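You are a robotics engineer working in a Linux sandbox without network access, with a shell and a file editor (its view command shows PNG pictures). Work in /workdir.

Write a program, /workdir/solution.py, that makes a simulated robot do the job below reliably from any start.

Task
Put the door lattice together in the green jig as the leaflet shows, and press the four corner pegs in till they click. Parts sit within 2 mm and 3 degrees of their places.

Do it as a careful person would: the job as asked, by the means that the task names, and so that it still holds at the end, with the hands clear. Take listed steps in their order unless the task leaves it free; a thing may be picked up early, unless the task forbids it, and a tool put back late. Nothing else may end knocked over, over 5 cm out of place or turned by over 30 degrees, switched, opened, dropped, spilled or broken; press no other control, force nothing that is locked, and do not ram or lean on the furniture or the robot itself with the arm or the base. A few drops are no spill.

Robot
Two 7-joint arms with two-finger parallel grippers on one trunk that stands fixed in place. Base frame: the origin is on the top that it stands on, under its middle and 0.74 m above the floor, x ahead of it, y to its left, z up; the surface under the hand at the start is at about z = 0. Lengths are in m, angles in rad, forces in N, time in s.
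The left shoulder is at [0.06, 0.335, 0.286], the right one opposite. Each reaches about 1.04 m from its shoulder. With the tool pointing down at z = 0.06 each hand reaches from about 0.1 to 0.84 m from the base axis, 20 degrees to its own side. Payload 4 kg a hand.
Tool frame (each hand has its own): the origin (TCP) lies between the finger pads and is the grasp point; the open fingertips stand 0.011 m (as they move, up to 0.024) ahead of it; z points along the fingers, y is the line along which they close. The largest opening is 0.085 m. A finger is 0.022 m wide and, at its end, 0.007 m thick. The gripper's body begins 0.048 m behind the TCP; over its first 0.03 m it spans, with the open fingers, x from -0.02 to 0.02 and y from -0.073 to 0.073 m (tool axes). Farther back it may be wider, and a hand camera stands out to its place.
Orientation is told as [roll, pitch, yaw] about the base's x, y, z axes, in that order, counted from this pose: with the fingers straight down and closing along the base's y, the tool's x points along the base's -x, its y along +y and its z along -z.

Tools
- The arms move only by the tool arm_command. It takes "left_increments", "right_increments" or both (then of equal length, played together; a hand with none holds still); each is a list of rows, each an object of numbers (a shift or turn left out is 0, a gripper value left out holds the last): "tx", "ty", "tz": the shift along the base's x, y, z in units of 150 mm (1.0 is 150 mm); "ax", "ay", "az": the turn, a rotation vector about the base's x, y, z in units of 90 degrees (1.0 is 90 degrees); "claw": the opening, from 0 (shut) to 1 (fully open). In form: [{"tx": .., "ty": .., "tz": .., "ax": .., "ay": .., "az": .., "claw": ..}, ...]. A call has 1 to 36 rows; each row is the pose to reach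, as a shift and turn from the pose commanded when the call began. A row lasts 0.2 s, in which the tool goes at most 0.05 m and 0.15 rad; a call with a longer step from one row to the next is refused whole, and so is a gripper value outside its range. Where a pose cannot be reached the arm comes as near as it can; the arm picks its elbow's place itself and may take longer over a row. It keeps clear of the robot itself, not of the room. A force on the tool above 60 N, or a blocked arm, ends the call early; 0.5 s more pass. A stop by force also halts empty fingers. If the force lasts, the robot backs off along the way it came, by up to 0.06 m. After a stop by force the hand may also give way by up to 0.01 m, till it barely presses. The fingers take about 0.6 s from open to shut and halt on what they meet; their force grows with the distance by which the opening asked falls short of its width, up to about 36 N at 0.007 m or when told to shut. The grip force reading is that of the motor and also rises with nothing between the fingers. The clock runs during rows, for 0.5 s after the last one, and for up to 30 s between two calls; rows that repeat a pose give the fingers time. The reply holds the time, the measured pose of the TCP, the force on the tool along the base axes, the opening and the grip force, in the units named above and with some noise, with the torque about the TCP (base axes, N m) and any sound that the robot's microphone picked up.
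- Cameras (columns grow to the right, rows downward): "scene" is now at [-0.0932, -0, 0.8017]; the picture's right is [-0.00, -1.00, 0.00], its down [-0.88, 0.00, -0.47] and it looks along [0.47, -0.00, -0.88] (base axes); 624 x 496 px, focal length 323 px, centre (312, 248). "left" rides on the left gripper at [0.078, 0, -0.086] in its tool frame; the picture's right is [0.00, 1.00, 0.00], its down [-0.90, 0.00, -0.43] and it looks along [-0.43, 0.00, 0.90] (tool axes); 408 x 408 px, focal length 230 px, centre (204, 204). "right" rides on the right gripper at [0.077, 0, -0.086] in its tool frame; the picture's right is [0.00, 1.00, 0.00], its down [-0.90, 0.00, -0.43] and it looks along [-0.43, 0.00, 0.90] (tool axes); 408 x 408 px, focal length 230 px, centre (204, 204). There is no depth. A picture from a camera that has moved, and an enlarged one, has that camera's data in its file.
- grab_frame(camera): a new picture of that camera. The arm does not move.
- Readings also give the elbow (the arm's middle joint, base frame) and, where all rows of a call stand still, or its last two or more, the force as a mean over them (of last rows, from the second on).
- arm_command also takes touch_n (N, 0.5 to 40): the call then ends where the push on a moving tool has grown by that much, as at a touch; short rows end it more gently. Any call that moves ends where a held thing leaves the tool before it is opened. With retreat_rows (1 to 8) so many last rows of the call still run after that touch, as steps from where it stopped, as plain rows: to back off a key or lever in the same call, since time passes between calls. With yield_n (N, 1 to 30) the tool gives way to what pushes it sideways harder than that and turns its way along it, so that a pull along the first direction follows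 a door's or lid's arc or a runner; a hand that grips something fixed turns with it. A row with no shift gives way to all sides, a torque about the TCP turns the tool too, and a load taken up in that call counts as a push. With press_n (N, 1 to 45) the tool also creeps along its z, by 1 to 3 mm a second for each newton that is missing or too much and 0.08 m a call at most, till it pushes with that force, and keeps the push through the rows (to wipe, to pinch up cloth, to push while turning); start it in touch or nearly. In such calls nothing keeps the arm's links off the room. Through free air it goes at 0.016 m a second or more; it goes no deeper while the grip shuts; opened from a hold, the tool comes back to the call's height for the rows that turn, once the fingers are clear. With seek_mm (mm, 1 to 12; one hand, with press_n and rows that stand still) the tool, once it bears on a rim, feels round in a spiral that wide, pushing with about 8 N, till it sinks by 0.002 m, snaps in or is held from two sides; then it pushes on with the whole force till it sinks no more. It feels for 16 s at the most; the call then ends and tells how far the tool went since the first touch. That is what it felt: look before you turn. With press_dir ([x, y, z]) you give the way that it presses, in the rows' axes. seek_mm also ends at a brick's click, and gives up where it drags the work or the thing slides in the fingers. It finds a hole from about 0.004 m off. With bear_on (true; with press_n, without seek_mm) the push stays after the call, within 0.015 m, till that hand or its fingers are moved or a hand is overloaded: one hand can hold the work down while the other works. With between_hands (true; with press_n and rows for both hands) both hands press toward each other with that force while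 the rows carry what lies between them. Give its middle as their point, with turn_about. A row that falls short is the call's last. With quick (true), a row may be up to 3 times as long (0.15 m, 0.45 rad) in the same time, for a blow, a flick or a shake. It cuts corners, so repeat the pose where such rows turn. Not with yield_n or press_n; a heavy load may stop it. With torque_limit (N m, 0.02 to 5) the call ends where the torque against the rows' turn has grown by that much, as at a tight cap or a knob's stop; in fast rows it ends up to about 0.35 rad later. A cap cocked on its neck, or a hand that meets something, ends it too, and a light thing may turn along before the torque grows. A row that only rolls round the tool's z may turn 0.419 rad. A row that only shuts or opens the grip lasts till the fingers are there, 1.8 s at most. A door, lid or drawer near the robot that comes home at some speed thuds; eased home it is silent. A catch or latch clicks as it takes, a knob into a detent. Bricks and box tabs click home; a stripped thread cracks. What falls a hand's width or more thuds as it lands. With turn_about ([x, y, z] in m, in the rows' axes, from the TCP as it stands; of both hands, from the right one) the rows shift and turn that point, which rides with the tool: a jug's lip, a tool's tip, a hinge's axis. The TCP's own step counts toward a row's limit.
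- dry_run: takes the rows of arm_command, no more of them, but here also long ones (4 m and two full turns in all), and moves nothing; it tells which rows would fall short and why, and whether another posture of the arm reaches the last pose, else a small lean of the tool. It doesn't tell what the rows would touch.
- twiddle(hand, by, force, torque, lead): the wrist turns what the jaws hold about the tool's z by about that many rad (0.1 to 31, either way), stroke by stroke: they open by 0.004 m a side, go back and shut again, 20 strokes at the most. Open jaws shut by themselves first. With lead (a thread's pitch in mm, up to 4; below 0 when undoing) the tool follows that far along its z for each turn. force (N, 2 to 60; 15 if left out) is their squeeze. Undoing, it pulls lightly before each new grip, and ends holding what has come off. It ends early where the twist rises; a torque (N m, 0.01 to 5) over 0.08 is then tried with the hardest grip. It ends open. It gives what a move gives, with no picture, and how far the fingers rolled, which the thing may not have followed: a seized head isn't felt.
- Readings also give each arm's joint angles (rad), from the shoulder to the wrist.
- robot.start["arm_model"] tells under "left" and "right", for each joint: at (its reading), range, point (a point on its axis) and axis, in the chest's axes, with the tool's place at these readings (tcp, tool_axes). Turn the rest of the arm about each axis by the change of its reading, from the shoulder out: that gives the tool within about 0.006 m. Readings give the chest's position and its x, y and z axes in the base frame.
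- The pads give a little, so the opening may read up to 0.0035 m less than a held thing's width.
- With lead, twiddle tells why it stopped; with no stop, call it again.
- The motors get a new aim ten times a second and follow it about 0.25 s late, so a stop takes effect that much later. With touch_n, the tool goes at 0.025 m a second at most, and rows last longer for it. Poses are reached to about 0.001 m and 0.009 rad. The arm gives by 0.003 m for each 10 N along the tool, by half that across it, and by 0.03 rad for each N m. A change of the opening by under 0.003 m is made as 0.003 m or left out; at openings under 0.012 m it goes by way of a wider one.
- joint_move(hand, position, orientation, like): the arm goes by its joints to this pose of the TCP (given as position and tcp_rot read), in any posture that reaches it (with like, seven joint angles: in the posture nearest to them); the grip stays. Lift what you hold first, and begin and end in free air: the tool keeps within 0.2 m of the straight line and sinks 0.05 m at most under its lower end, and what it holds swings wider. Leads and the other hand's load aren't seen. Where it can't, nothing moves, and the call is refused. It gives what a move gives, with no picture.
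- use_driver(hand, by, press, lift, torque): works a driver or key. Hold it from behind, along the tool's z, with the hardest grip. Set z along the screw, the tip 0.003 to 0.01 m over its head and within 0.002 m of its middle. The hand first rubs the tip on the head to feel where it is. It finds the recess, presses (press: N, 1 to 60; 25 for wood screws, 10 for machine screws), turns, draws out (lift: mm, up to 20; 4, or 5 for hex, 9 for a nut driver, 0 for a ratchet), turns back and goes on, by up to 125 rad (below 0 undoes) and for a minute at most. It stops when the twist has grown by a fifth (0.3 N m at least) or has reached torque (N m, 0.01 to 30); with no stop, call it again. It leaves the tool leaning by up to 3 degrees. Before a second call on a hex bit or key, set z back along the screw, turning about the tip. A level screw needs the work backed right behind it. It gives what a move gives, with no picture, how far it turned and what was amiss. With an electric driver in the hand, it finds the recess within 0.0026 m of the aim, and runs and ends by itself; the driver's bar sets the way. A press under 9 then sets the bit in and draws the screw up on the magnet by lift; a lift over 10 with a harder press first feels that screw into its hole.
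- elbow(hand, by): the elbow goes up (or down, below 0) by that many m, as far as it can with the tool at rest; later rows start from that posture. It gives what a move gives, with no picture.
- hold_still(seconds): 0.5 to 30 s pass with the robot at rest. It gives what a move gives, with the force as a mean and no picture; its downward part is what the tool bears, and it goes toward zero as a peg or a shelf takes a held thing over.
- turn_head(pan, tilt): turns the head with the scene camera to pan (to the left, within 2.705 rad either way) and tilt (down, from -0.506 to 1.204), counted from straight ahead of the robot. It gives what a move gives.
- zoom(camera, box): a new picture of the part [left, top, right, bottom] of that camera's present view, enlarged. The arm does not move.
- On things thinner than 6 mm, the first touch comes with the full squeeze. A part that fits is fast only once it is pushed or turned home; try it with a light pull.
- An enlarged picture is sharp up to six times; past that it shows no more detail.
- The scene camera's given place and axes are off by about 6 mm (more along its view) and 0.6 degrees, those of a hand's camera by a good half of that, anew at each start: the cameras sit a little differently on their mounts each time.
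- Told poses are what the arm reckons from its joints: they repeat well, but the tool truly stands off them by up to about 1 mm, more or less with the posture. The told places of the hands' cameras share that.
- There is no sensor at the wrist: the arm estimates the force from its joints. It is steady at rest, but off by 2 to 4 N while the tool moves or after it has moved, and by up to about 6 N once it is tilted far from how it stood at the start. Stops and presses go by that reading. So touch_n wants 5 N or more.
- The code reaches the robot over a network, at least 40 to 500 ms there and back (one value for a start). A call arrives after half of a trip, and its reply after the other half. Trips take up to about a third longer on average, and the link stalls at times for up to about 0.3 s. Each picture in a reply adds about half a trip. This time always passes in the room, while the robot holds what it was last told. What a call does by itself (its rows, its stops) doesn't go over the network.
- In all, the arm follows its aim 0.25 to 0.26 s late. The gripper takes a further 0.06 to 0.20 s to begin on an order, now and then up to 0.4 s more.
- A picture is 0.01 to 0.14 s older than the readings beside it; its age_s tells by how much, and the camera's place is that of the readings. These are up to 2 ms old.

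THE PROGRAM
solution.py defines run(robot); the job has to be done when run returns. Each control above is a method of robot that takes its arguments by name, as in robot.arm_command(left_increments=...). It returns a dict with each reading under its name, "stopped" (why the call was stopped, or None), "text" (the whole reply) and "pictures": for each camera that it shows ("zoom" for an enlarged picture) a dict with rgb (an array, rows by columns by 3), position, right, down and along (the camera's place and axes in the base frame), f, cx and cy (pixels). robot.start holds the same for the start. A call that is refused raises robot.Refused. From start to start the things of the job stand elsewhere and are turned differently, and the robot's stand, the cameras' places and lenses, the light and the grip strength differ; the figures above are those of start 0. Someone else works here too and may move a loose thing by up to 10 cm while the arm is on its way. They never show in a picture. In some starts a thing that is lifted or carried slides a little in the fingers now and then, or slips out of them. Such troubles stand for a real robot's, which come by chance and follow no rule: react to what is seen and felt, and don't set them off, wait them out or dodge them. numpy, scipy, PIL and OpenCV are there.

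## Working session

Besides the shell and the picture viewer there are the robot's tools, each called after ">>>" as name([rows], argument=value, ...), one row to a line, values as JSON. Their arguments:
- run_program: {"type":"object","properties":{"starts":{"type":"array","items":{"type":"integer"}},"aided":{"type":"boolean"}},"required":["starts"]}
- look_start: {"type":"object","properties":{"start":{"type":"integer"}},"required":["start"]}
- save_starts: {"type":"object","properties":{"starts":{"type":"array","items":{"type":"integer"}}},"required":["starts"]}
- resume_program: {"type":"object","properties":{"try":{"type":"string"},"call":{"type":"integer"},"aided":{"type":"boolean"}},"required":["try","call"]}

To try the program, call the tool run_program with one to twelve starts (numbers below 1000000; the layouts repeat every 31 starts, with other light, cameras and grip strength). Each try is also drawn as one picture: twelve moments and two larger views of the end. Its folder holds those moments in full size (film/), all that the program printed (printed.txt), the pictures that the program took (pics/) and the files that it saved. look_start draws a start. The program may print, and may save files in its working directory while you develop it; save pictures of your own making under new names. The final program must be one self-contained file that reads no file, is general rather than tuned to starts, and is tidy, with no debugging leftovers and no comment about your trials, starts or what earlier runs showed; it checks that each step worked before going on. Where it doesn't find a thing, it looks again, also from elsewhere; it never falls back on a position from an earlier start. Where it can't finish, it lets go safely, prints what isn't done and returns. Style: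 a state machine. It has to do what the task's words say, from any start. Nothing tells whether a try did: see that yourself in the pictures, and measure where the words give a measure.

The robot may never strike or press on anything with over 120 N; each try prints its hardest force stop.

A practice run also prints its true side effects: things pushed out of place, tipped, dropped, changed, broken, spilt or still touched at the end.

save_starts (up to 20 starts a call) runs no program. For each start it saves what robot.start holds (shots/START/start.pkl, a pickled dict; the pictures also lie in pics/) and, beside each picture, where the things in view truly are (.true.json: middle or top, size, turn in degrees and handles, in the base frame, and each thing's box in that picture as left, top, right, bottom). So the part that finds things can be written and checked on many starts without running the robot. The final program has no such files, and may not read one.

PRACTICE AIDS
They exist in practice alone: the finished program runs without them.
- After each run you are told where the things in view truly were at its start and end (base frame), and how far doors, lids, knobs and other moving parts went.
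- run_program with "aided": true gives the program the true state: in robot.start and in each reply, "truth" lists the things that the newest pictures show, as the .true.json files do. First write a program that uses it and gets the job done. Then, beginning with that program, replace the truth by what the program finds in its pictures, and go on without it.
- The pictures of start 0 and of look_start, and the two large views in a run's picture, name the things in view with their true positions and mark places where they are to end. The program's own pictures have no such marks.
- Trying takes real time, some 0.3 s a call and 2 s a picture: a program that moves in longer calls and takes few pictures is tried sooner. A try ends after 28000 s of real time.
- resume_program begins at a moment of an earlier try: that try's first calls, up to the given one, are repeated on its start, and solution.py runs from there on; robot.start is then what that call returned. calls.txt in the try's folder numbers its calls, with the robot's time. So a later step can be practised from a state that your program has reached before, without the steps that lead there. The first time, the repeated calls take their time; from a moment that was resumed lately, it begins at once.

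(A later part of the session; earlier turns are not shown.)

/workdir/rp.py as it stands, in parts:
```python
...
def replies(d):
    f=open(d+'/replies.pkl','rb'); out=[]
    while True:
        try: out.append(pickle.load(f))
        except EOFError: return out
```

```bash
cd /workdir && grep -n -B40 -A25 -m1 TROUBLE runs/010_start1/log.txt | cut -c1-230
```

```text
374-   free [ 0.21  0.3  -1.13  1.66 15.99  6.95] [ 0.38  0.18  1.37  7.52 16.74  2.52] 0.99 132
375-   held [ 0.25  0.28 -0.56  0.43  6.92  7.35] [0.12 0.19 0.33 4.58 4.22 2.22] 1.00 130
376-   jig [ 0.25  0.45 -0.03  0.02  0.05  0.17] [0.1  0.16 0.16 0.49 0.49 0.9 ] 0.85 105
377-   seat -0.2722347210169342 [-0.05  0.14 -0.27] [0.2, -1.5, 6.8] [0.09, 0.22, 0.08]
378-STATE check t 447 tries 2
379-   travel right [ 354.68 -193.18  150.08] [120.49 -10.    -0.  ] 12 miss 0.8 None
380-   pic 252 grab_frame
381-   jig [ 0.2   0.19 -0.23 -0.01  0.29 -1.12] [0.22 0.26 0.38 1.85 1.74 1.61] 0.91 160
382-   travel right [349.98  25.38 150.08] [ 90.61 -10.     0.  ] 9 miss 1.3 None
383-   pic 254 grab_frame
384-   jig [-1.19 -0.69 -0.39 -0.14  0.05  0.18] [0.22 0.66 0.28 1.87 1.94 2.66] 0.75 75
385-   measure pale [-72.   0.  21.] [ 1.08  0.57 -0.59  0.62  0.57 -0.02] [0.06 0.3  0.22 3.36 2.83 0.92] 0.95 230
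386-STATE choose t 453 tries 0
387-   saved 254
388-   errand left darkD(342,350,9 q1.00) [  0. -44.  21.] cost 0.85 open 24 [-179.93    0.      0.  ] [-48.     0.    20.64]
389-STATE approach t 453 tries 0
390-   travel right [  99.9 -655.1  260.9] [180.   0.   0.] 33 miss 0.7 None
391-   travel left [388.98 449.99 206.38] [-179.93  -10.      0.  ] 13 miss 0.9 None
392-   pic 257 grab_frame
393-   seen darkD(342,350,9 q0.89)
394-STATE choose t 464 tries 1
395-   saved 257
396-   errand left darkD(342,350,9 q0.89) [  0. -44.  21.] cost 0.86 open 24 [-179.95    0.      0.  ] [-48.     0.    20.64]
397-STATE take t 464 tries 1
398-   travel left [390.18 350.21  59.64] [-179.95    0.      0.  ] 7 miss 0.5 None
399-   pic 259 zoom
400-   pre [ 0.3   0.85 -0.   -0.   -0.   -4.45] [0.17 0.29 0.   0.   0.   3.29] 1.00 46
401-   down 0.15708703750582156 0.7280090427560157 [1.6, 1.4, 1.2]
402-   grip 12.0 27.1 [1.2, 0.8, -0.7]
403-STATE carry t 474 tries 1
404-   travel left [393.   -49.79 106.62] [89.61  0.4   0.11] 18 miss 0.5 None
405-   pic 266 grab_frame
406-   free [-0.05 -0.22  0.11 -0.01  6.45 -5.59] [ 0.23  0.47  2.61  9.99 28.08  4.37] 1.00 33
407-   held [-0.04 -0.19 -0.01  0.    0.21 -5.84] [0.14 0.45 0.39 5.   4.83 4.28] 1.00 33
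408-   jig [ 1.15  1.17  0.04 -0.43 -0.03  9.88] [0.19 0.1  0.27 1.75 1.8  1.24] 0.90 145
409-STATE seat t 478 tries 1
410-   pic 268 grab_frame
411-   free [-0.12 -0.13 -0.25 -0.05 22.51 -3.92] [ 0.22  0.45  2.59  9.99 27.05  4.2 ] 1.00 33
412-   held [-0.   -0.27 -0.06 -0.02  1.04 -2.69] [0.13 0.5  0.39 5.   4.88 5.  ] 1.00 33
413-   jig [-0.02 -0.07  0.07 -0.09 -0.03 -0.34] [0.15 0.08 0.14 0.49 0.5  0.98] 0.87 142
414:TROUBLE the hand does not reach its pose
415-STATE recover t 484 tries 2
416-STATE lay_down t 485 tries 2
417-   travel left [464.07 205.71  59.59] [134.85   0.34   0.11] 11 miss 0.9 None
418-   call 274 arm_command | stopped in row 8 (left hand): the force on the tool changed by as much as was asked; the commanded pose now lies on the row's line, as far along as the tool got | ["left joints allow a turn about the 
419-   laid 4.012947347683197 [0.4, 1.0, -0.5]
420-STATE choose t 495 tries 2
421-   saved 276
422-   errand left darkD(430,240,9 q1.00) [  0. -44.  21.] cost 0.48 open 24 [135.   0.   0.] [-48.     0.    20.64]
423-STATE approach t 495 tries 2
424-   travel left [470.61 318.57 149.67] [165.  10.   0.] 9 miss 0.2 None
425-   pic 278 grab_frame
426-   seen darkD(431,240,9 q0.97)
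427-STATE choose t 497 tries 3
428-   saved 278
429-   errand left darkD(431,240,9 q0.97) [  0. -44.  21.] cost 0.48 open 24 [135.01   0.     0.  ] [-48.     0.    20.64]
430-STATE take t 497 tries 3
431-   travel left [464.7  206.21  59.64] [135.01   0.     0.  ] 9 miss 1.2 None
432-   pic 280 zoom
433-   pre [ 0.38  0.14  0.   -0.   -0.   -2.84] [0.22 0.22 0.   0.   0.   2.88] 0.98 46
434-   down 0.0570873438868226 0.8509321120039786 [-0.9, 0.7, 0.7]
435-   grip 12.0 26.9 [-1.0, 0.4, 0.9]
436-STATE carry t 508 tries 3
437-   travel left [394.94 -47.23 106.83] [90.01 -0.11  0.29] 13 miss 0.8 None
438-   pic 287 grab_frame
439-   free [-0.47 -0.31  0.17 -0.12 10.07 -5.32] [ 0.22  0.46  2.61  9.99 27.48  4.26] 1.00 33
```

```bash
cd /workdir && cut -c1-260 runs/010_start5/log.txt | grep -v '   pic' | head -150
```

```text
STATE prepare t 0 tries 0
STATE calibrate t 10 tries 0
   travel left [345.58 162.75 220.  ] [-160.    0.    0.] 20 miss 0.7 None
   travel left [345.58 182.75 200.  ] [110.  20.  -0.] 19 miss 1.0 None
   travel left [345.58   2.75 220.  ] [20.  0.  0.] 19 miss 1.7 None
   travel left [345.58 -17.25 120.  ] [60.  0.  0.] 8 miss 1.3 None
   calib [350.32  49.62   0.19] 1.5685 [-1.05 -1.1  -2.44 -0.96 -3.12  2.51] [0.57 0.41 0.39 1.04 1.89 2.1  0.12 0.12 0.4  2.46] 0.9083769633507853
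   travel left [100.  654.9 260.8] [180.   0.   0.] 32 miss 1.0 None
   travel right [350.32 -50.38 220.19] [160.   0.   0.] 27 miss 0.5 None
   travel right [350.32 -70.38 200.19] [-110.   20.    0.] 19 miss 1.2 None
   travel right [350.32 109.62 220.19] [-20.   0.   0.] 19 miss 1.0 None
   travel right [350.32 129.62 120.19] [-60.   0.   0.] 8 miss 0.4 None
   calib [349.77  50.03   0.07] 1.5694 [ 2.53 -1.41 -3.41 -3.53 -3.21  2.9 ] [0.58 0.42 0.39 1.03 1.91 2.12 0.1  0.11 0.39 2.48] 0.9123904881101377
   loose blockU(489,-230,11 q0.95) railU(315,311,9 q1.00) railU(314,246,9 q0.97) stileU(329,-199,9 q0.99) darkD(359,474,9 q0.99) darkD(378,403,9 q0.99) stileU(226,-130,9 q1.00) darkU(352,363,9 q1.00) paleU(414,-431,9 q0.98) paleU(279,-449,9 q0.99) paleU(293,-2
STATE choose t 59 tries 0
   saved 27
   errand right railU(314,246,9 q0.97) [  0. -88.  21.] cost 0.69 open 32 [179.41   0.     0.  ] [-42.     0.    20.44]
STATE approach t 59 tries 0
   travel right [359.64 144.75 207.72] [179.41 -10.     0.  ] 22 miss 0.7 None
   seen railU(313,245,9 q0.96)
STATE choose t 70 tries 1
   saved 29
   errand right railU(313,245,9 q0.96) [  0. -88.  21.] cost 0.69 open 32 [179.33   0.     0.  ] [-42.     0.    20.44]
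STATE take t 70 tries 1
   travel right [355.33 244.81  59.44] [179.33   0.     0.  ] 7 miss 0.8 None
   pre [ 0.04 -0.17 -0.   -0.    0.    2.4 ] [0.11 0.15 0.   0.   0.   1.63] 1.00 135
   down 0.5604487194386041 0.7815114327063772 [0.7, 0.0, -1.3]
   grip 19.900000000000002 40.1 [0.7, 0.0, -2.6]
STATE carry t 80 tries 1
   call 36 arm_command | stopped in row 13 (right hand): the held thing left the tool; the commanded pose is now the measured one | ["right joints allow a turn about the tool's z of: [3.84, -3.491]", 'stopped in row 13 (right hand): the held thing left the too
TROUBLE a long frame rail slipped out of the fingers
STATE recover t 84 tries 2
STATE survey t 85 tries 2
   travel right [ 100.  -655.1  260.8] [180.   0.   0.] 42 miss 1.3 None
   loose stileU(329,-199,9 q0.98) stileU(226,-130,9 q1.00) blockU(489,-230,11 q0.97) railU(315,311,9 q1.00) darkD(359,474,9 q0.98) darkD(378,403,9 q0.99) darkU(353,363,9 q1.00) paleU(414,-431,9 q0.97) paleU(279,-449,9 q0.99) paleU(225,-294,9 q0.99) paleU(293,-
STATE choose t 97 tries 2
   saved 47
   errand left railU(315,311,9 q1.00) [  0. -88.  21.] cost 0.89 open 32 [-178.2  -15.     0. ] [-39.79  -0.    33.91]
STATE approach t 97 tries 2
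   travel left [339.07 427.2  176.73] [-148.2  -10.    -0. ] 12 miss 0.6 None
   seen railU(316,310,9 q0.99) darkU(353,362,9 q0.98)
STATE choose t 108 tries 3
   saved 49
   errand left railU(316,310,9 q0.99) [  0. -88.  21.] cost 0.89 open 32 [-178.3  -15.     0. ] [-39.79  -0.    33.91]
STATE take t 108 tries 3
   travel left [363.02 311.61  61.45] [-178.3  -15.     0. ] 7 miss 0.6 None
   pre [ 0.07  0.27 -0.   -0.    0.    1.34] [0.09 0.11 0.   0.   0.   1.11] 0.96 176
   down -0.15380247043929318 0.7113805920943052 [-0.7, 2.2, -0.2]
   grip 19.900000000000002 40.0 [-0.4, 2.0, -0.4]
STATE carry t 120 tries 3
   travel left [437.95   2.28 108.57] [ 89.61 -15.07   0.34] 18 miss 0.6 None
   free [ 0.44 -0.37  2.41  1.63 41.46  2.25] [0.31 0.2  0.96 7.76 9.02 2.75] 0.97 137
   held [-0.57 -0.23 -0.34 -0.47  8.07  1.37] [0.12 0.23 0.33 4.67 3.61 2.37] 0.94 137
   jig [ 0.24 -0.1   0.15 -0.33 -0.09  0.33] [0.22 0.14 0.28 1.72 1.86 1.69] 0.97 74
STATE seat t 124 tries 3
   free [ 0.85 -0.12  1.56  0.96 18.27  4.98] [ 0.31  0.21  1.04  7.64 10.01  2.63] 0.99 137
   held [ 0.35 -0.1  -0.01  0.26  1.83  4.91] [0.11 0.21 0.33 4.58 3.3  2.19] 0.99 137
   jig [ 0.   -0.3   0.   -0.    0.03  0.3 ] [0.18 0.13 0.14 0.49 0.5  1.38] 0.97 68
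   call 64 arm_command | stopped in row 6 (left hand): the force on the tool changed by as much as was asked; the commanded pose now lies on the row's line, as far along as the tool got | ["left joints allow a turn about the tool's z of: [2.967, -4.538]", "sto
   seat 9.48694358980447 [0.56 0.17 9.49] [-0.7, 1.6, 0.4] [-0.02, -0.04, 0.09]
   call 66 arm_command | stopped in row 3 (left hand): the force on the tool changed by as much as was asked; the commanded pose now lies on the row's line, as far along as the tool got | ["left joints allow a turn about the tool's z of: [2.967, -4.538]", "sto
   seat 9.48694358980447 [ 0.36 -0.03  9.49] [-1.1, 1.7, -0.4] [-0.23, 0.03, -0.01]
   call 68 arm_command | stopped in row 3 (left hand): the force on the tool changed by as much as was asked; the commanded pose now lies on the row's line, as far along as the tool got | ["left joints allow a turn about the tool's z of: [2.967, -4.538]", "sto
   seat 9.386943589804474 [ 0.36 -0.53  9.39] [0.5, 1.5, -2.0] [-0.16, 0.24, 0.05]
   call 70 arm_command | stopped in row 3 (left hand): the force on the tool changed by as much as was asked; the commanded pose now lies on the row's line, as far along as the tool got | ["left joints allow a turn about the tool's z of: [2.967, -4.538]", "sto
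   seat 9.286943589804471 [ 0.16 -0.23  9.29] [-0.1, 2.2, 0.2] [-0.16, 0.22, 0.09]
STATE check t 151 tries 3
   travel left [318.32  44.35 148.95] [ 29.67 -10.     0.  ] 12 miss 0.8 None
   jig [-0.12  0.41  0.02  0.59 -0.14 -1.64] [0.11 0.17 0.19 1.62 1.68 0.94] 0.84 212
   travel left [539.4   49.93 208.95] [ -0.38 -10.     0.  ] 9 miss 0.9 None
   jig [ 0.5   0.75 -0.17  0.09  0.14 -0.25] [0.17 0.41 0.54 1.99 1.97 1.47] 0.72 74
   measure rail [  0. -88.  21.] [ 0.8  -0.97 -0.36 -0.6  -0.89 27.57] [0.2  0.07 0.2  2.97 2.52 0.91] 0.95 261
STATE press_bar t 157 tries 3
   travel left [438.14 -45.44  69.5 ] [-0.11  0.    0.  ] 7 miss 0.7 None
   call 78 arm_command | stopped in row 8 (left hand): the force on the tool changed by as much as was asked; the commanded pose now lies on the row's line, as far along as the tool got | ["left joints allow a turn about the tool's z of: [1.571, -6.109]", "sto
   pressed 4.496933009510206
   travel left [438.65 146.56  69.5 ] [30.  0.  0.] 9 miss 8.9 None
TROUBLE the left hand did not get to its pose (out of reach)
STATE recover t 165 tries 4
STATE survey t 166 tries 4
   travel left [100.  654.9 260.8] [180.   0.   0.] 25 miss 0.5 None
   loose stileU(329,-199,9 q0.98) stileU(226,-130,9 q1.00) blockU(489,-230,11 q0.95) darkD(359,474,9 q0.98) darkD(378,403,9 q1.00) darkU(353,363,9 q1.00) paleU(414,-431,9 q0.97) paleU(279,-449,9 q0.99) paleU(293,-255,9 q0.99) paleU(225,-294,9 q1.00) pegS(535,4
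STATE choose t 172 tries 4
   saved 88
STATE search t 172 tries 4
STATE survey t 172 tries 4
   loose stileU(329,-199,9 q0.98) stileU(226,-130,9 q1.00) blockU(489,-230,11 q0.96) darkD(359,474,9 q0.98) darkD(378,403,9 q0.99) darkU(353,363,9 q1.00) paleU(414,-431,9 q0.99) paleU(279,-449,9 q0.97) paleU(293,-255,9 q0.98) paleU(225,-294,9 q0.98) pegS(535,4
STATE choose t 172 tries 4
   saved 95
STATE search t 172 tries 4
   travel right [ 229.76 -512.52  202.09] [-150.   10.    0.] 8 miss 0.5 None
   seen
STATE choose t 188 tries 4
   saved 97
STATE search t 188 tries 4
   travel right [ 100.  -655.1  260.8] [180.   0.   0.] 8 miss 0.7 None
   travel left [229.27 511.74 201.01] [150.  10.   0.] 8 miss 0.8 None
   seen
STATE choose t 194 tries 4
   saved 100
STATE search t 194 tries 4
   travel left [100.  654.9 260.8] [180.   0.   0.] 8 miss 1.2 None
   travel right [ 449.76 -462.52  202.09] [-150.   10.    0.] 15 miss 0.5 None
   seen paleU(415,-430,9 q0.71) pegS(556,-311,7 q0.88)
STATE choose t 201 tries 4
   saved 103
STATE search t 201 tries 4
   travel right [ 100.  -655.1  260.8] [180.   0.   0.] 15 miss 0.7 None
   travel left [449.27 461.74 201.01] [150.  10.   0.] 15 miss 0.8 None
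   seen
STATE choose t 210 tries 4
   saved 106
STATE search t 210 tries 4
   travel left [100.  654.9 260.8] [180.   0.   0.] 15 miss 0.6 None
   travel right [ 529.76 -162.52  202.09] [-150.   10.    0.] 28 miss 0.8 None
   seen pegS(536,4,7 q1.00) pegS(461,-117,7 q0.81)
STATE choose t 221 tries 4
   saved 109
STATE search t 221 tries 4
   travel right [ 100.  -655.1  260.8] [180.   0.   0.] 28 miss 0.7 None
   travel left [529.27 161.74 201.01] [150.  10.   0.] 28 miss 0.9 None
   seen pegS(536,4,7 q0.88) pegS(521,144,7 q0.79)
STATE choose t 235 tries 4
   saved 112
STATE search t 235 tries 4
   travel left [100.  654.9 260.8] [180.   0.   0.] 28 miss 0.9 None
   travel right [ 229.76 -182.52  202.09] [-150.   10.    0.] 22 miss 0.7 None
   seen paleU(293,-256,9 q0.95) paleU(225,-294,9 q0.92)
STATE choose t 248 tries 4
   saved 115
STATE search t 248 tries 4
   travel right [ 100.  -655.1  260.8] [180.   0.   0.] 22 miss 0.8 None
   travel left [229.27 181.74 201.01] [150.  10.   0.] 22 miss 1.0 None
   seen
STATE choose t 260 tries 4
   saved 118
STATE search t 260 tries 4
   travel left [100.  654.9 260.8] [180.   0.   0.] 22 miss 0.6 None
   travel right [  49.76 -562.52  202.09] [-150.   10.    0.] 8 miss 0.8 None
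   seen
STATE choose t 270 tries 4
   saved 122
STATE search t 270 tries 4
   travel right [ 100.  -655.1  260.8] [180.   0.   0.] 8 miss 0.6 None
   travel left [ 49.27 561.74 201.01] [150.  10.   0.] 8 miss 1.2 None
   seen
STATE choose t 276 tries 4
   saved 125
STATE search t 276 tries 4
   travel left [379.27  11.74 201.01] [150.  10.   0.] 33 miss 1.0 None
```

View /workdir/runs/010_start5/film.png

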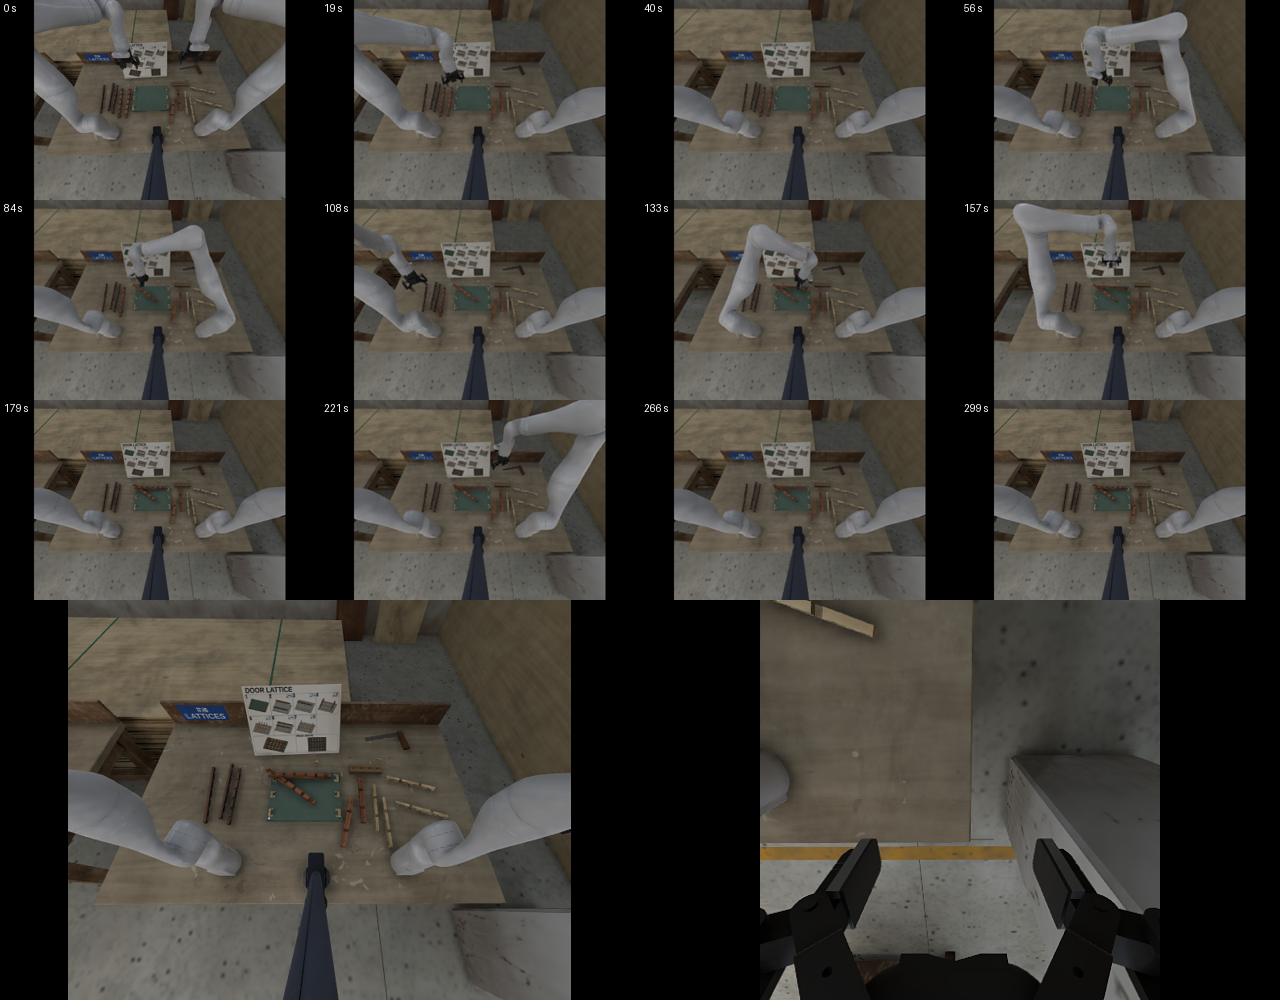

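```bash
cd /workdir && cat replay.py rp.py; ls runs/010_start5/pics | head -40; sed -n 30,45p runs/010_start5/calls.txt | cut -c1-250
```

```text
"""Replay a recorded run offline: python3 replay.py runs/NNN_startS [from_call to_call] ; draws overlays to pics/ov"""
import sys,os,glob,pickle,time,json,shutil,numpy as np,cv2
from PIL import Image
from rp import replies
d=os.path.abspath(sys.argv[1]); lo=int(sys.argv[2]) if len(sys.argv)>2 else 10**9; hi=int(sys.argv[3]) if len(sys.argv)>3 else 10**9
src=sys.argv[4] if len(sys.argv)>4 else d+'/solution.py'
R=replies(d); F=sorted(glob.glob(d+'/pics/*.png')); st={f.split('_')[-1][:-4]:f for f in F if os.path.basename(f).startswith('000_')}
F=[f for f in F if not os.path.basename(f).startswith('000_')]; meta=[json.load(open(f[:-4]+'.json')) for f in F]
k=0
for i,(n,kw,rep) in enumerate(R):
    for cam,p in (rep.get('pictures') or {}).items():
        if i==0: p['rgb']=np.array(Image.open(st[cam]).convert('RGB')) if cam in st else np.zeros((408,408,3),np.uint8)
        else:
            while k<len(F) and not(np.allclose(meta[k]['position'],p['position'],atol=1e-6) and abs(meta[k]['cx']-p['cx'])<1e-3 and abs(meta[k]['cy']-p['cy'])<1e-3): k+=1
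            p['file']=F[k]; k+=1
class Done(BaseException): pass
class Fake:
    class Refused(Exception): pass
    start=R[0][2]; n=0
    def __getattr__(s,name):
        def call(**kw):
            Fake.n+=1
            if Fake.n>=len(R) or Fake.n>hi: raise Done
            if R[Fake.n][0]!=name: print('diverged at',Fake.n,name,R[Fake.n][0]); raise Done
            rep=R[Fake.n][2]
            for p in (rep.get('pictures') or {}).values(): p['rgb']=np.array(Image.open(p['file']).convert('RGB'))
            return rep
        return call
shutil.rmtree('/workdir/pics/ov',ignore_errors=True); os.makedirs('/workdir/pics/ov'); os.makedirs('/tmp/rp',exist_ok=True); os.chdir('/tmp/rp')
import types; mod=types.ModuleType('sol'); sys.modules['sol']=mod; G=mod.__dict__; exec(compile(open(src).read(),src,'exec'),G)
COL=dict(rail=(255,0,0),stile=(255,160,0),dark=(255,0,255),pale=(0,255,255),peg=(0,255,0),block=(80,80,255)); cnt=[0]
def show(v,things,name):
    if Fake.n<lo: return
    S=1.5; im=(255*np.clip(v.rgb*1.5/255,0,1)**0.85).astype(np.uint8); im=cv2.resize(im,None,fx=S,fy=S,interpolation=cv2.INTER_CUBIC)
    for t in things:
        if t.body.colour is None: continue
        o=G['Outline'](v,t.body,G['inverse'](v.eye)@t.pose,[u for u in things if u is not t],0.001)
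        for u in o.uv: cv2.circle(im,(int((u[0]*S-.5)*16),int((u[1]*S-.5)*16)),14,COL.get(t.kind,(255,255,255)),-1,cv2.LINE_AA,4)
    cv2.putText(im,f'{Fake.n} {name}',(5,15),0,0.5,(255,255,0)); cnt[0]+=1
    Image.fromarray(im).save(f'/workdir/pics/ov/{cnt[0]:03d}_{Fake.n}_{name}.png')
G['show']=show
t0=time.time()
try:
    if os.environ.get('PROF'):
        import cProfile,pstats; pr=cProfile.Profile(); pr.enable()
    G['run'](Fake())
except Done: pass
if os.environ.get('PROF'): pr.disable(); pstats.Stats(pr).sort_stats('cumtime').print_stats(30)
print('replayed',Fake.n,'cpu %.0f'%(time.time()-t0))
fs=sorted(glob.glob('/workdir/pics/ov/*.png'))[:9]
if fs:
    ims=[np.array(Image.open(f)) for f in fs]; h=max(i.shape[0] for i in ims); w=max(i.shape[1] for i in ims); c=min(3,len(ims))
    W=np.zeros((h*((len(ims)+c-1)//c),w*c,3),np.uint8)
    for k,i in enumerate(ims): W[(k//c)*h:(k//c)*h+i.shape[0],(k%c)*w:(k%c)*w+i.shape[1]]=i
    Image.fromarray(W).save('/workdir/pics/a.png')
import pickle,glob,json,numpy as np
from PIL import Image
def replies(d):
    f=open(d+'/replies.pkl','rb'); out=[]
    while True:
        try: out.append(pickle.load(f))
        except EOFError: return out
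000_left.json
000_left.png
000_right.json
000_right.png
000_scene.json
000_scene.png
005_scene.json
005_scene.png
006_zoom.json
006_zoom.png
007_zoom.json
007_zoom.png
008_zoom.json
008_zoom.png
009_zoom.json
009_zoom.png
010_zoom.json
010_zoom.png
011_zoom.json
011_zoom.png
014_left.json
014_left.png
017_left.json
017_left.png
020_left.json
020_left.png
022_left.json
022_left.png
027_right.json
027_right.png
030_right.json
030_right.png
033_right.json
033_right.png
035_right.json
035_right.png
038_right.json
038_right.png
040_zoom.json
040_zoom.png
30 74.0 s arm_command
31 74.3 s zoom
32 75.9 s arm_command
33 77.2 s arm_command
34 79.0 s arm_command
35 80.4 s arm_command
36 83.7 s arm_command
37 85.1 s arm_command
38 93.2 s arm_command
39 95.2 s arm_command
40 97.2 s joint_move
41 97.5 s grab_frame
42 98.0 s zoom
43 98.5 s zoom
44 99.0 s zoom
45 99.4 s zoom
```

```bash
cd /workdir && for s in 1 2 7; do echo == $s; grep -v '   pic' runs/010_start$s/log.txt | grep -n -B22 -A6 -m1 'no way leads' | cut -c1-200; done
```

```text
== 1
489-   travel right [262.76 117.57 110.24] [-10.31   0.     0.  ] 13 miss 1.0 None
490-   jig [-0.87 -0.48  0.28  0.51  0.21 -8.52] [0.34 0.17 0.55 1.84 1.97 1.97] 0.91 118
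491-   measure peg [118.  88.  30.] [-0.05 -0.31 12.02 -0.03  0.25 12.01] [ 0.07  0.27  0.54 11.69  7.84  0.  ] 1.00 64
492-   call 395 arm_command | stopped in row 10 (right hand): the force on the tool changed by as much as was asked; the commanded pose now lies on the row's line, as far along as the tool got | ["rig
493-   press 14 2.9768040266514584 [0.2  0.86 2.98] [2.7, 0.0, 0.6] 1
494-   jig [-0.24 -0.18  0.41  0.81  0.32 -0.76] [0.31 0.16 0.53 1.82 1.97 1.84] 0.92 134
495-   measure peg [118.  88.  30.] [-0.16  0.01  0.47  0.09 -0.15  0.46] [ 0.09  0.27  0.65 25.61 12.8   0.  ] 1.00 62
496-STATE choose t 695 tries 0
497-   saved 397
498-   errand right pegS(399,-199,7 q0.86) [-118.   88.   30.] cost 0.68 open 26 [133.74 -15.     0.  ] [-5.31 -0.   22.46]
499-STATE approach t 695 tries 0
500-   travel right [ 389.16 -161.18  179.17] [133.74  10.     0.  ] 37 miss 0.8 None
501-   seen pegS(397,-198,7 q0.79)
502-STATE choose t 705 tries 1
503-   saved 400
504-   errand right pegS(397,-198,7 q0.79) [-118.   88.   30.] cost 0.68 open 26 [133.77 -15.     0.  ] [-5.31  0.   22.46]
505-STATE take t 705 tries 1
506-   travel right [ 404.88 -205.61   57.42] [133.77 -15.     0.  ] 7 miss 0.5 None
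507-   pre [  0.8   -1.07   0.     0.     0.   -20.47] [0.05 0.06 0.   0.   0.   4.29] 1.00 100
508-   down -0.5232690988568045 0.654613243338755 [0.2, 0.3, 0.2]
509-   grip 14.0 26.4 [0.2, 0.4, 0.2]
510-STATE carry t 715 tries 1
511:   travel right [ 260.46 -138.17   94.07] [-89.73  74.87   1.06] 0 miss 193.1 no way leads there
512-TROUBLE the right hand did not get to its pose (no way leads there)
513-STATE recover t 715 tries 2
514-STATE lay_down t 717 tries 2
515-   travel right [ 395.22 -249.19   57.  ] [120.22 -15.13   0.23] 7 miss 1.5 None
516-   call 410 arm_command | stopped in row 8 (right hand): the force on the tool changed by as much as was asked; the commanded pose now lies on the row's line, as far along as the tool got | ["righ
517-   laid 4.1000015192457875 [0.9, -2.0, 0.1]
== 2
633-   measure peg [-118.  -88.   30.] [-0.39 -0.21  6.6  -0.36 -0.02  6.6 ] [ 0.25  0.13  0.67 15.3  23.86  0.  ] 1.00 62
634-   call 482 arm_command | stopped in row 8 (right hand): the force on the tool changed by as much as was asked; the commanded pose now lies on the row's line, as far along as the tool got | ["righ
635-   press 14 1.8633855452312789 [-0.09  0.72  1.86] [-0.1, -0.3, 0.5] 2
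636-   call 483 arm_command | stopped in row 8 (right hand): the force on the tool changed by as much as was asked; the commanded pose now lies on the row's line, as far along as the tool got | ["righ
637-   press 28 -0.8366144547687291 [ 0.41  0.12 -0.84] [0.0, -0.2, 2.0] 3
638-   jig [ 0.27  0.05 -0.03  0.02  0.02 -1.41] [0.22 0.21 0.46 1.87 1.94 1.69] 0.95 129
639-   measure peg [-118.  -88.   30.] [-0.28 -0.11  0.44  0.01 -0.14  0.44] [ 0.25  0.12  0.69 14.81 24.08  0.  ] 1.00 60
640-STATE choose t 826 tries 0
641-   saved 485
642-   errand right pegS(356,-436,7 q0.92) [-118.   88.   30.] cost 1.89 open 26 [-67.4 -15.    0. ] [-5.31  0.   22.46]
643-STATE approach t 826 tries 0
644-   travel right [ 348.85 -378.33  205.68] [-67.4 -10.    0. ] 32 miss 1.0 None
645-   seen pegS(356,-436,7 q0.73)
646-STATE choose t 834 tries 1
647-   saved 488
648-   errand right pegS(356,-436,7 q0.73) [-118.   88.   30.] cost 1.90 open 26 [-65.86 -15.    -0.  ] [-5.31 -0.   22.46]
649-STATE take t 834 tries 1
650-   travel right [ 351.29 -425.98   57.42] [-65.86 -15.    -0.  ] 6 miss 0.9 None
651-   pre [ 0.18  0.12  0.   -0.    0.    1.78] [0.05 0.07 0.   0.   0.   4.38] 0.99 99
652-   down -0.22326751939441905 1.0272743428952023 [0.3, 0.9, 1.1]
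653-   grip 14.1 36.9 [0.4, 0.8, 1.1]
654-STATE carry t 844 tries 1
655:   travel right [263.64 -86.71  95.02] [-80.32  74.87  -0.08] 0 miss 355.9 no way leads there
656-TROUBLE the right hand did not get to its pose (no way leads there)
657-STATE recover t 844 tries 2
658-STATE lay_down t 845 tries 2
659-   travel right [ 383.71 -169.83   57.2 ] [-60.02 -15.13   0.  ] 13 miss 0.9 None
660-   call 498 arm_command | stopped in row 8 (right hand): the force on the tool changed by as much as was asked; the commanded pose now lies on the row's line, as far along as the tool got | ["righ
661-   laid 3.9999999397481965 [-0.3, 1.6, 2.0]
== 7
508-   measure peg [-118.  -88.   30.] [-0.14  0.39  0.01 -0.08  0.02  0.01] [ 0.23  0.2   0.7  20.22 21.19  0.  ] 1.00 60
509-STATE choose t 676 tries 0
510-   saved 414
511-STATE search t 676 tries 0
512-STATE survey t 676 tries 0
513-   travel left [100.1 654.9 260.7] [180.   0.   0.] 38 miss 0.8 None
514-   loose blockU(490,-229,11 q0.95) pegS(426,-390,7 q0.81)
515-STATE choose t 686 tries 0
516-   saved 423
517-   errand right pegS(426,-390,7 q0.81) [-118.   88.   30.] cost 0.98 open 26 [-137.64  -20.      0.  ] [-5.17  0.   23.8 ]
518-STATE approach t 686 tries 0
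519-   travel right [ 414.36 -392.03  178.97] [-137.64   10.      0.  ] 15 miss 0.4 None
520-   seen pegS(424,-391,7 q0.79)
521-STATE choose t 694 tries 1
522-   saved 425
523-   errand right pegS(424,-391,7 q0.79) [-118.   88.   30.] cost 0.98 open 26 [-136.41  -20.      0.  ] [-5.17  0.   23.8 ]
524-STATE take t 694 tries 1
525-   travel right [ 432.99 -382.31   57.69] [-136.41  -20.      0.  ] 7 miss 0.5 None
526-   pre [  2.39   1.65   0.    -0.     0.   -15.24] [0.06 0.06 0.   0.   0.   4.34] 1.00 98
527-   down -0.1927505608737834 0.6415182402499159 [-2.0, -0.2, 0.5]
528-   grip 14.1 25.3 [-1.9, -0.2, 0.7]
529-STATE carry t 700 tries 1
530:   travel right [266.67 -88.09  96.86] [-79.56  70.     0.39] 0 miss 345.4 no way leads there
531-TROUBLE the right hand did not get to its pose (no way leads there)
532-STATE recover t 700 tries 2
533-STATE lay_down t 702 tries 2
534-   travel right [ 390.53 -186.56   57.5 ] [-89.83 -20.    -0.11] 12 miss 0.7 None
535-   call 433 arm_command | stopped in row 8 (right hand): the force on the tool changed by as much as was asked; the commanded pose now lies on the row's line, as far along as the tool got | ["righ
536-   laid 3.800001087683549 [-2.8, -0.6, 1.6]
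```

```bash
cd /workdir && python3 - <<'E'
from rp import replies
import numpy as np
R=replies('runs/010_start1')
for i in range(264,274):
    n,kw,r=R[i]; print(i,n,r['t'],r['left_position'],r['left_tcp_rot'],r['left_joint angles'],r['stopped'], [ {k:round(v,4) for k,v in x.items()} for x in kw.get('left_increments',[])][-1:])
    if 'short' in r['text'] or 'near' in r['text']: print(r['text'])
R=replies('runs/010_start5')
print(R[36][2]['text'])
print(R[37][2]['text'])
for i in range(76,81):
    n,kw,r=R[i]; print(i,n,r['t'],r['left_position'],r['left_tcp_rot'],r['left_joint angles'],r['stopped'],[l for l in r['text'].split('\n') if not l.startswith(('left_', 'right_', 'chest', 'head', 't:'))])
E
```

```text
264 arm_command 473.9 [0.3908, 0.3511, 0.0297] [0.002, 0.007, 3.138] [-0.234, 0.597, -0.22, 2.236, 0.377, 0.337, -0.304] None [{'tx': 0.0, 'ty': 0.0, 'tz': 0.0, 'ax': 0.0, 'ay': 0.0, 'az': 0.0, 'claw': 0.0}]
265 arm_command 478.1 [0.393, -0.0497, 0.1067] [0.0, 0.005, 1.568] [0.428, 0.799, -0.723, 1.571, 0.595, 0.998, 0.246] None [{'tx': 0.0147, 'ty': -2.6726, 'tz': 0.5128, 'ax': -0.0, 'ay': -0.0, 'az': -1.002}]Traceback (most recent call last):
  File "<stdin>", line 5, in <module>
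KeyError: 't'
```

```bash
cd /workdir && python3 - <<'E'
from rp import replies
import numpy as np
R=replies('runs/010_start1')
ex=lambda r:[l for l in r['text'].split('\n') if not l.startswith(('left_', 'right_', 'chest', 'head', 't:','left joints','right joints'))]
for i in range(264,274):
    n,kw,r=R[i]
    if 't' in r: print(i,n,r['t'],r['left_position'],r['left_tcp_rot'],r['left_joint angles'],r['stopped'], [ {k:round(v,4) for k,v in x.items()} for x in kw.get('left_increments',[])][-1:],ex(r))
R=replies('runs/010_start5')
print(R[36][2]['text'])
print(R[37][2]['text'])
for i in range(76,81):
    n,kw,r=R[i]
    if 't' in r: print(i,n,r['t'],r['left_position'],r['left_tcp_rot'],r['left_joint angles'],r['stopped'],ex(r))
E
```

```text
264 arm_command 473.9 [0.3908, 0.3511, 0.0297] [0.002, 0.007, 3.138] [-0.234, 0.597, -0.22, 2.236, 0.377, 0.337, -0.304] None [{'tx': 0.0, 'ty': 0.0, 'tz': 0.0, 'ax': 0.0, 'ay': 0.0, 'az': 0.0, 'claw': 0.0}] []
265 arm_command 478.1 [0.393, -0.0497, 0.1067] [0.0, 0.005, 1.568] [0.428, 0.799, -0.723, 1.571, 0.595, 0.998, 0.246] None [{'tx': 0.0147, 'ty': -2.6726, 'tz': 0.5128, 'ax': -0.0, 'ay': -0.0, 'az': -1.002}] []
267 arm_command 480.1 [0.3939, -0.0484, 0.0675] [0.0, 0.005, 1.569] [0.447, 0.852, -0.677, 1.607, 0.637, 0.909, 0.215] None [{'tx': 0.0077, 'ty': 0.0098, 'tz': -0.2604, 'ax': -0.0011, 'ay': 0.0013, 'az': 0.0}] []
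269 arm_command 481.5 [0.3941, -0.0485, 0.0641] [0.0, 0.005, 1.567] [0.45, 0.859, -0.674, 1.607, 0.641, 0.902, 0.211] None [{'tx': 0.0019, 'ty': 0.0007, 'tz': -0.0259, 'ax': -0.0006, 'ay': 0.0012, 'az': 0.0012}] []
270 arm_command 482.6 [0.3941, -0.0485, 0.0642] [0.0, 0.005, 1.569] [0.45, 0.859, -0.674, 1.607, 0.641, 0.902, 0.211] None [{'tx': 0.0006, 'ty': 0.0013, 'tz': -0.0032, 'ax': -0.0006, 'ay': 0.0012, 'az': 0.0025}] []
271 arm_command 483.6 [0.3949, -0.048, 0.0623] [0.005, 0.01, 1.574] [0.442, 0.86, -0.675, 1.609, 0.639, 0.895, 0.215] None [{'tx': 0.0006, 'ty': 0.0013, 'tz': -0.0039, 'ax': -0.0006, 'ay': 0.0012, 'az': 0.0012}] []
272 arm_command 485.1 [0.3947, -0.0479, 0.1028] [0.004, 0.01, 1.574] [0.422, 0.801, -0.712, 1.58, 0.588, 0.981, 0.251] None [{'tx': 0.0, 'ty': 0.0, 'tz': 0.2667, 'ax': 0.0, 'ay': 0.0, 'az': 0.0}] []
273 arm_command 489.4 [0.4632, 0.2054, 0.0595] [0.0, 0.004, 2.357] [-0.058, 0.693, -0.52, 1.909, 0.531, 0.675, 0.0] None [{'tx': 0.4625, 'ty': 1.6908, 'tz': -0.2881, 'ax': 0.0029, 'ay': -0.0002, 'az': 0.4963}] []
t: 83.7
left_position: [0.1006, 0.6541, 0.2603]
left_tcp_rot: [0.002, -0.004, -3.142]
left_contact_force: [-0.2, 0.8, -1.0]
left_wrist_torque: [-0.16, 0.09, 0.01]
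left_finger_gap: 0.0851
left_grasp_force: 0.2
left_joint angles: [-1.379, 0.101, 0.077, 1.913, -0.005, 1.131, 1.457]
left_elbow: [0.0629, 0.3729, 0.7041]
right_position: [0.4245, 0.1289, 0.0994]
right_tcp_rot: [0.002, 0.004, -1.946]
right_contact_force: [-1.2, 0.8, 0.1]
right_wrist_torque: [0.03, -0.2, -0.08]
right_finger_gap: 0.0
right_grasp_force: 32.4
right_joint angles: [0.599, 0.934, -0.63, 1.243, 0.553, 1.129, -0.066]
right_elbow: [0.3421, -0.1459, 0.5392]
right joints allow a turn about the tool's z of: [3.84, -3.491]
chest position: [-0.0, -0.0001, 0.2858]
chest axes: [[1.0, 0.0001, 0.0], [-0.0001, 1.0, 0.0], [0.0, 0.0, 1.0]]
head pan, tilt: [-0.002, 1.086]
stopped in row 13 (right hand): the held thing left the tool; the commanded pose is now the measured one
t: 85.1
left_position: [0.1006, 0.6541, 0.2604]
left_tcp_rot: [0.002, -0.004, -3.142]
left_contact_force: [-0.6, 0.7, -1.2]
left_wrist_torque: [-0.14, 0.04, 0.02]
left_finger_gap: 0.0851
left_grasp_force: 0.1
left_joint angles: [-1.379, 0.099, 0.077, 1.913, -0.005, 1.131, 1.456]
left_elbow: [0.0629, 0.3729, 0.7041]
right_position: [0.4239, 0.1285, 0.1392]
right_tcp_rot: [0.002, 0.004, -1.946]
right_contact_force: [1.2, 0.5, -2.3]
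right_wrist_torque: [0.2, 0.12, -0.2]
right_finger_gap: 0.0
right_grasp_force: 31.8
right_joint angles: [0.597, 0.885, -0.644, 1.199, 0.522, 1.213, -0.042]
right_elbow: [0.3311, -0.154, 0.5549]
right joints allow a turn about the tool's z of: [3.84, -3.316]
chest position: [-0.0, -0.0001, 0.2858]
chest axes: [[1.0, 0.0, 0.0], [0.0, 1.0, 0.0], [0.0, 0.0, 1.0]]
head pan, tilt: [-0.002, 1.086]
77 arm_command 159.7 [0.4377, -0.045, 0.0693] [-0.002, 0.0, 0.0] [0.311, 0.984, -0.899, 1.489, 0.831, 1.079, 1.747] None []
78 arm_command 162.1 [0.4374, -0.0453, 0.059] [0.0, 0.001, 0.0] [0.316, 0.998, -0.885, 1.494, 0.84, 1.059, 1.742] stopped in row 8 (left hand): the force on the tool changed by as much as was asked; the commanded pose now lies on the row's line, as far along as the tool got ["stopped in row 8 (left hand): the force on the tool changed by as much as was asked; the commanded pose now lies on the row's line, as far along as the tool got"]
79 arm_command 164.8 [0.4406, 0.1432, 0.0775] [-0.012, -0.004, 0.517] [-0.082, 0.754, -0.819, 1.894, 0.75, 0.819, 1.485] None []
80 arm_command 166.2 [0.4383, 0.147, 0.1093] [0.0, 0.0, 0.517] [-0.12, 0.703, -0.873, 1.864, 0.682, 0.904, 1.541] None []
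```

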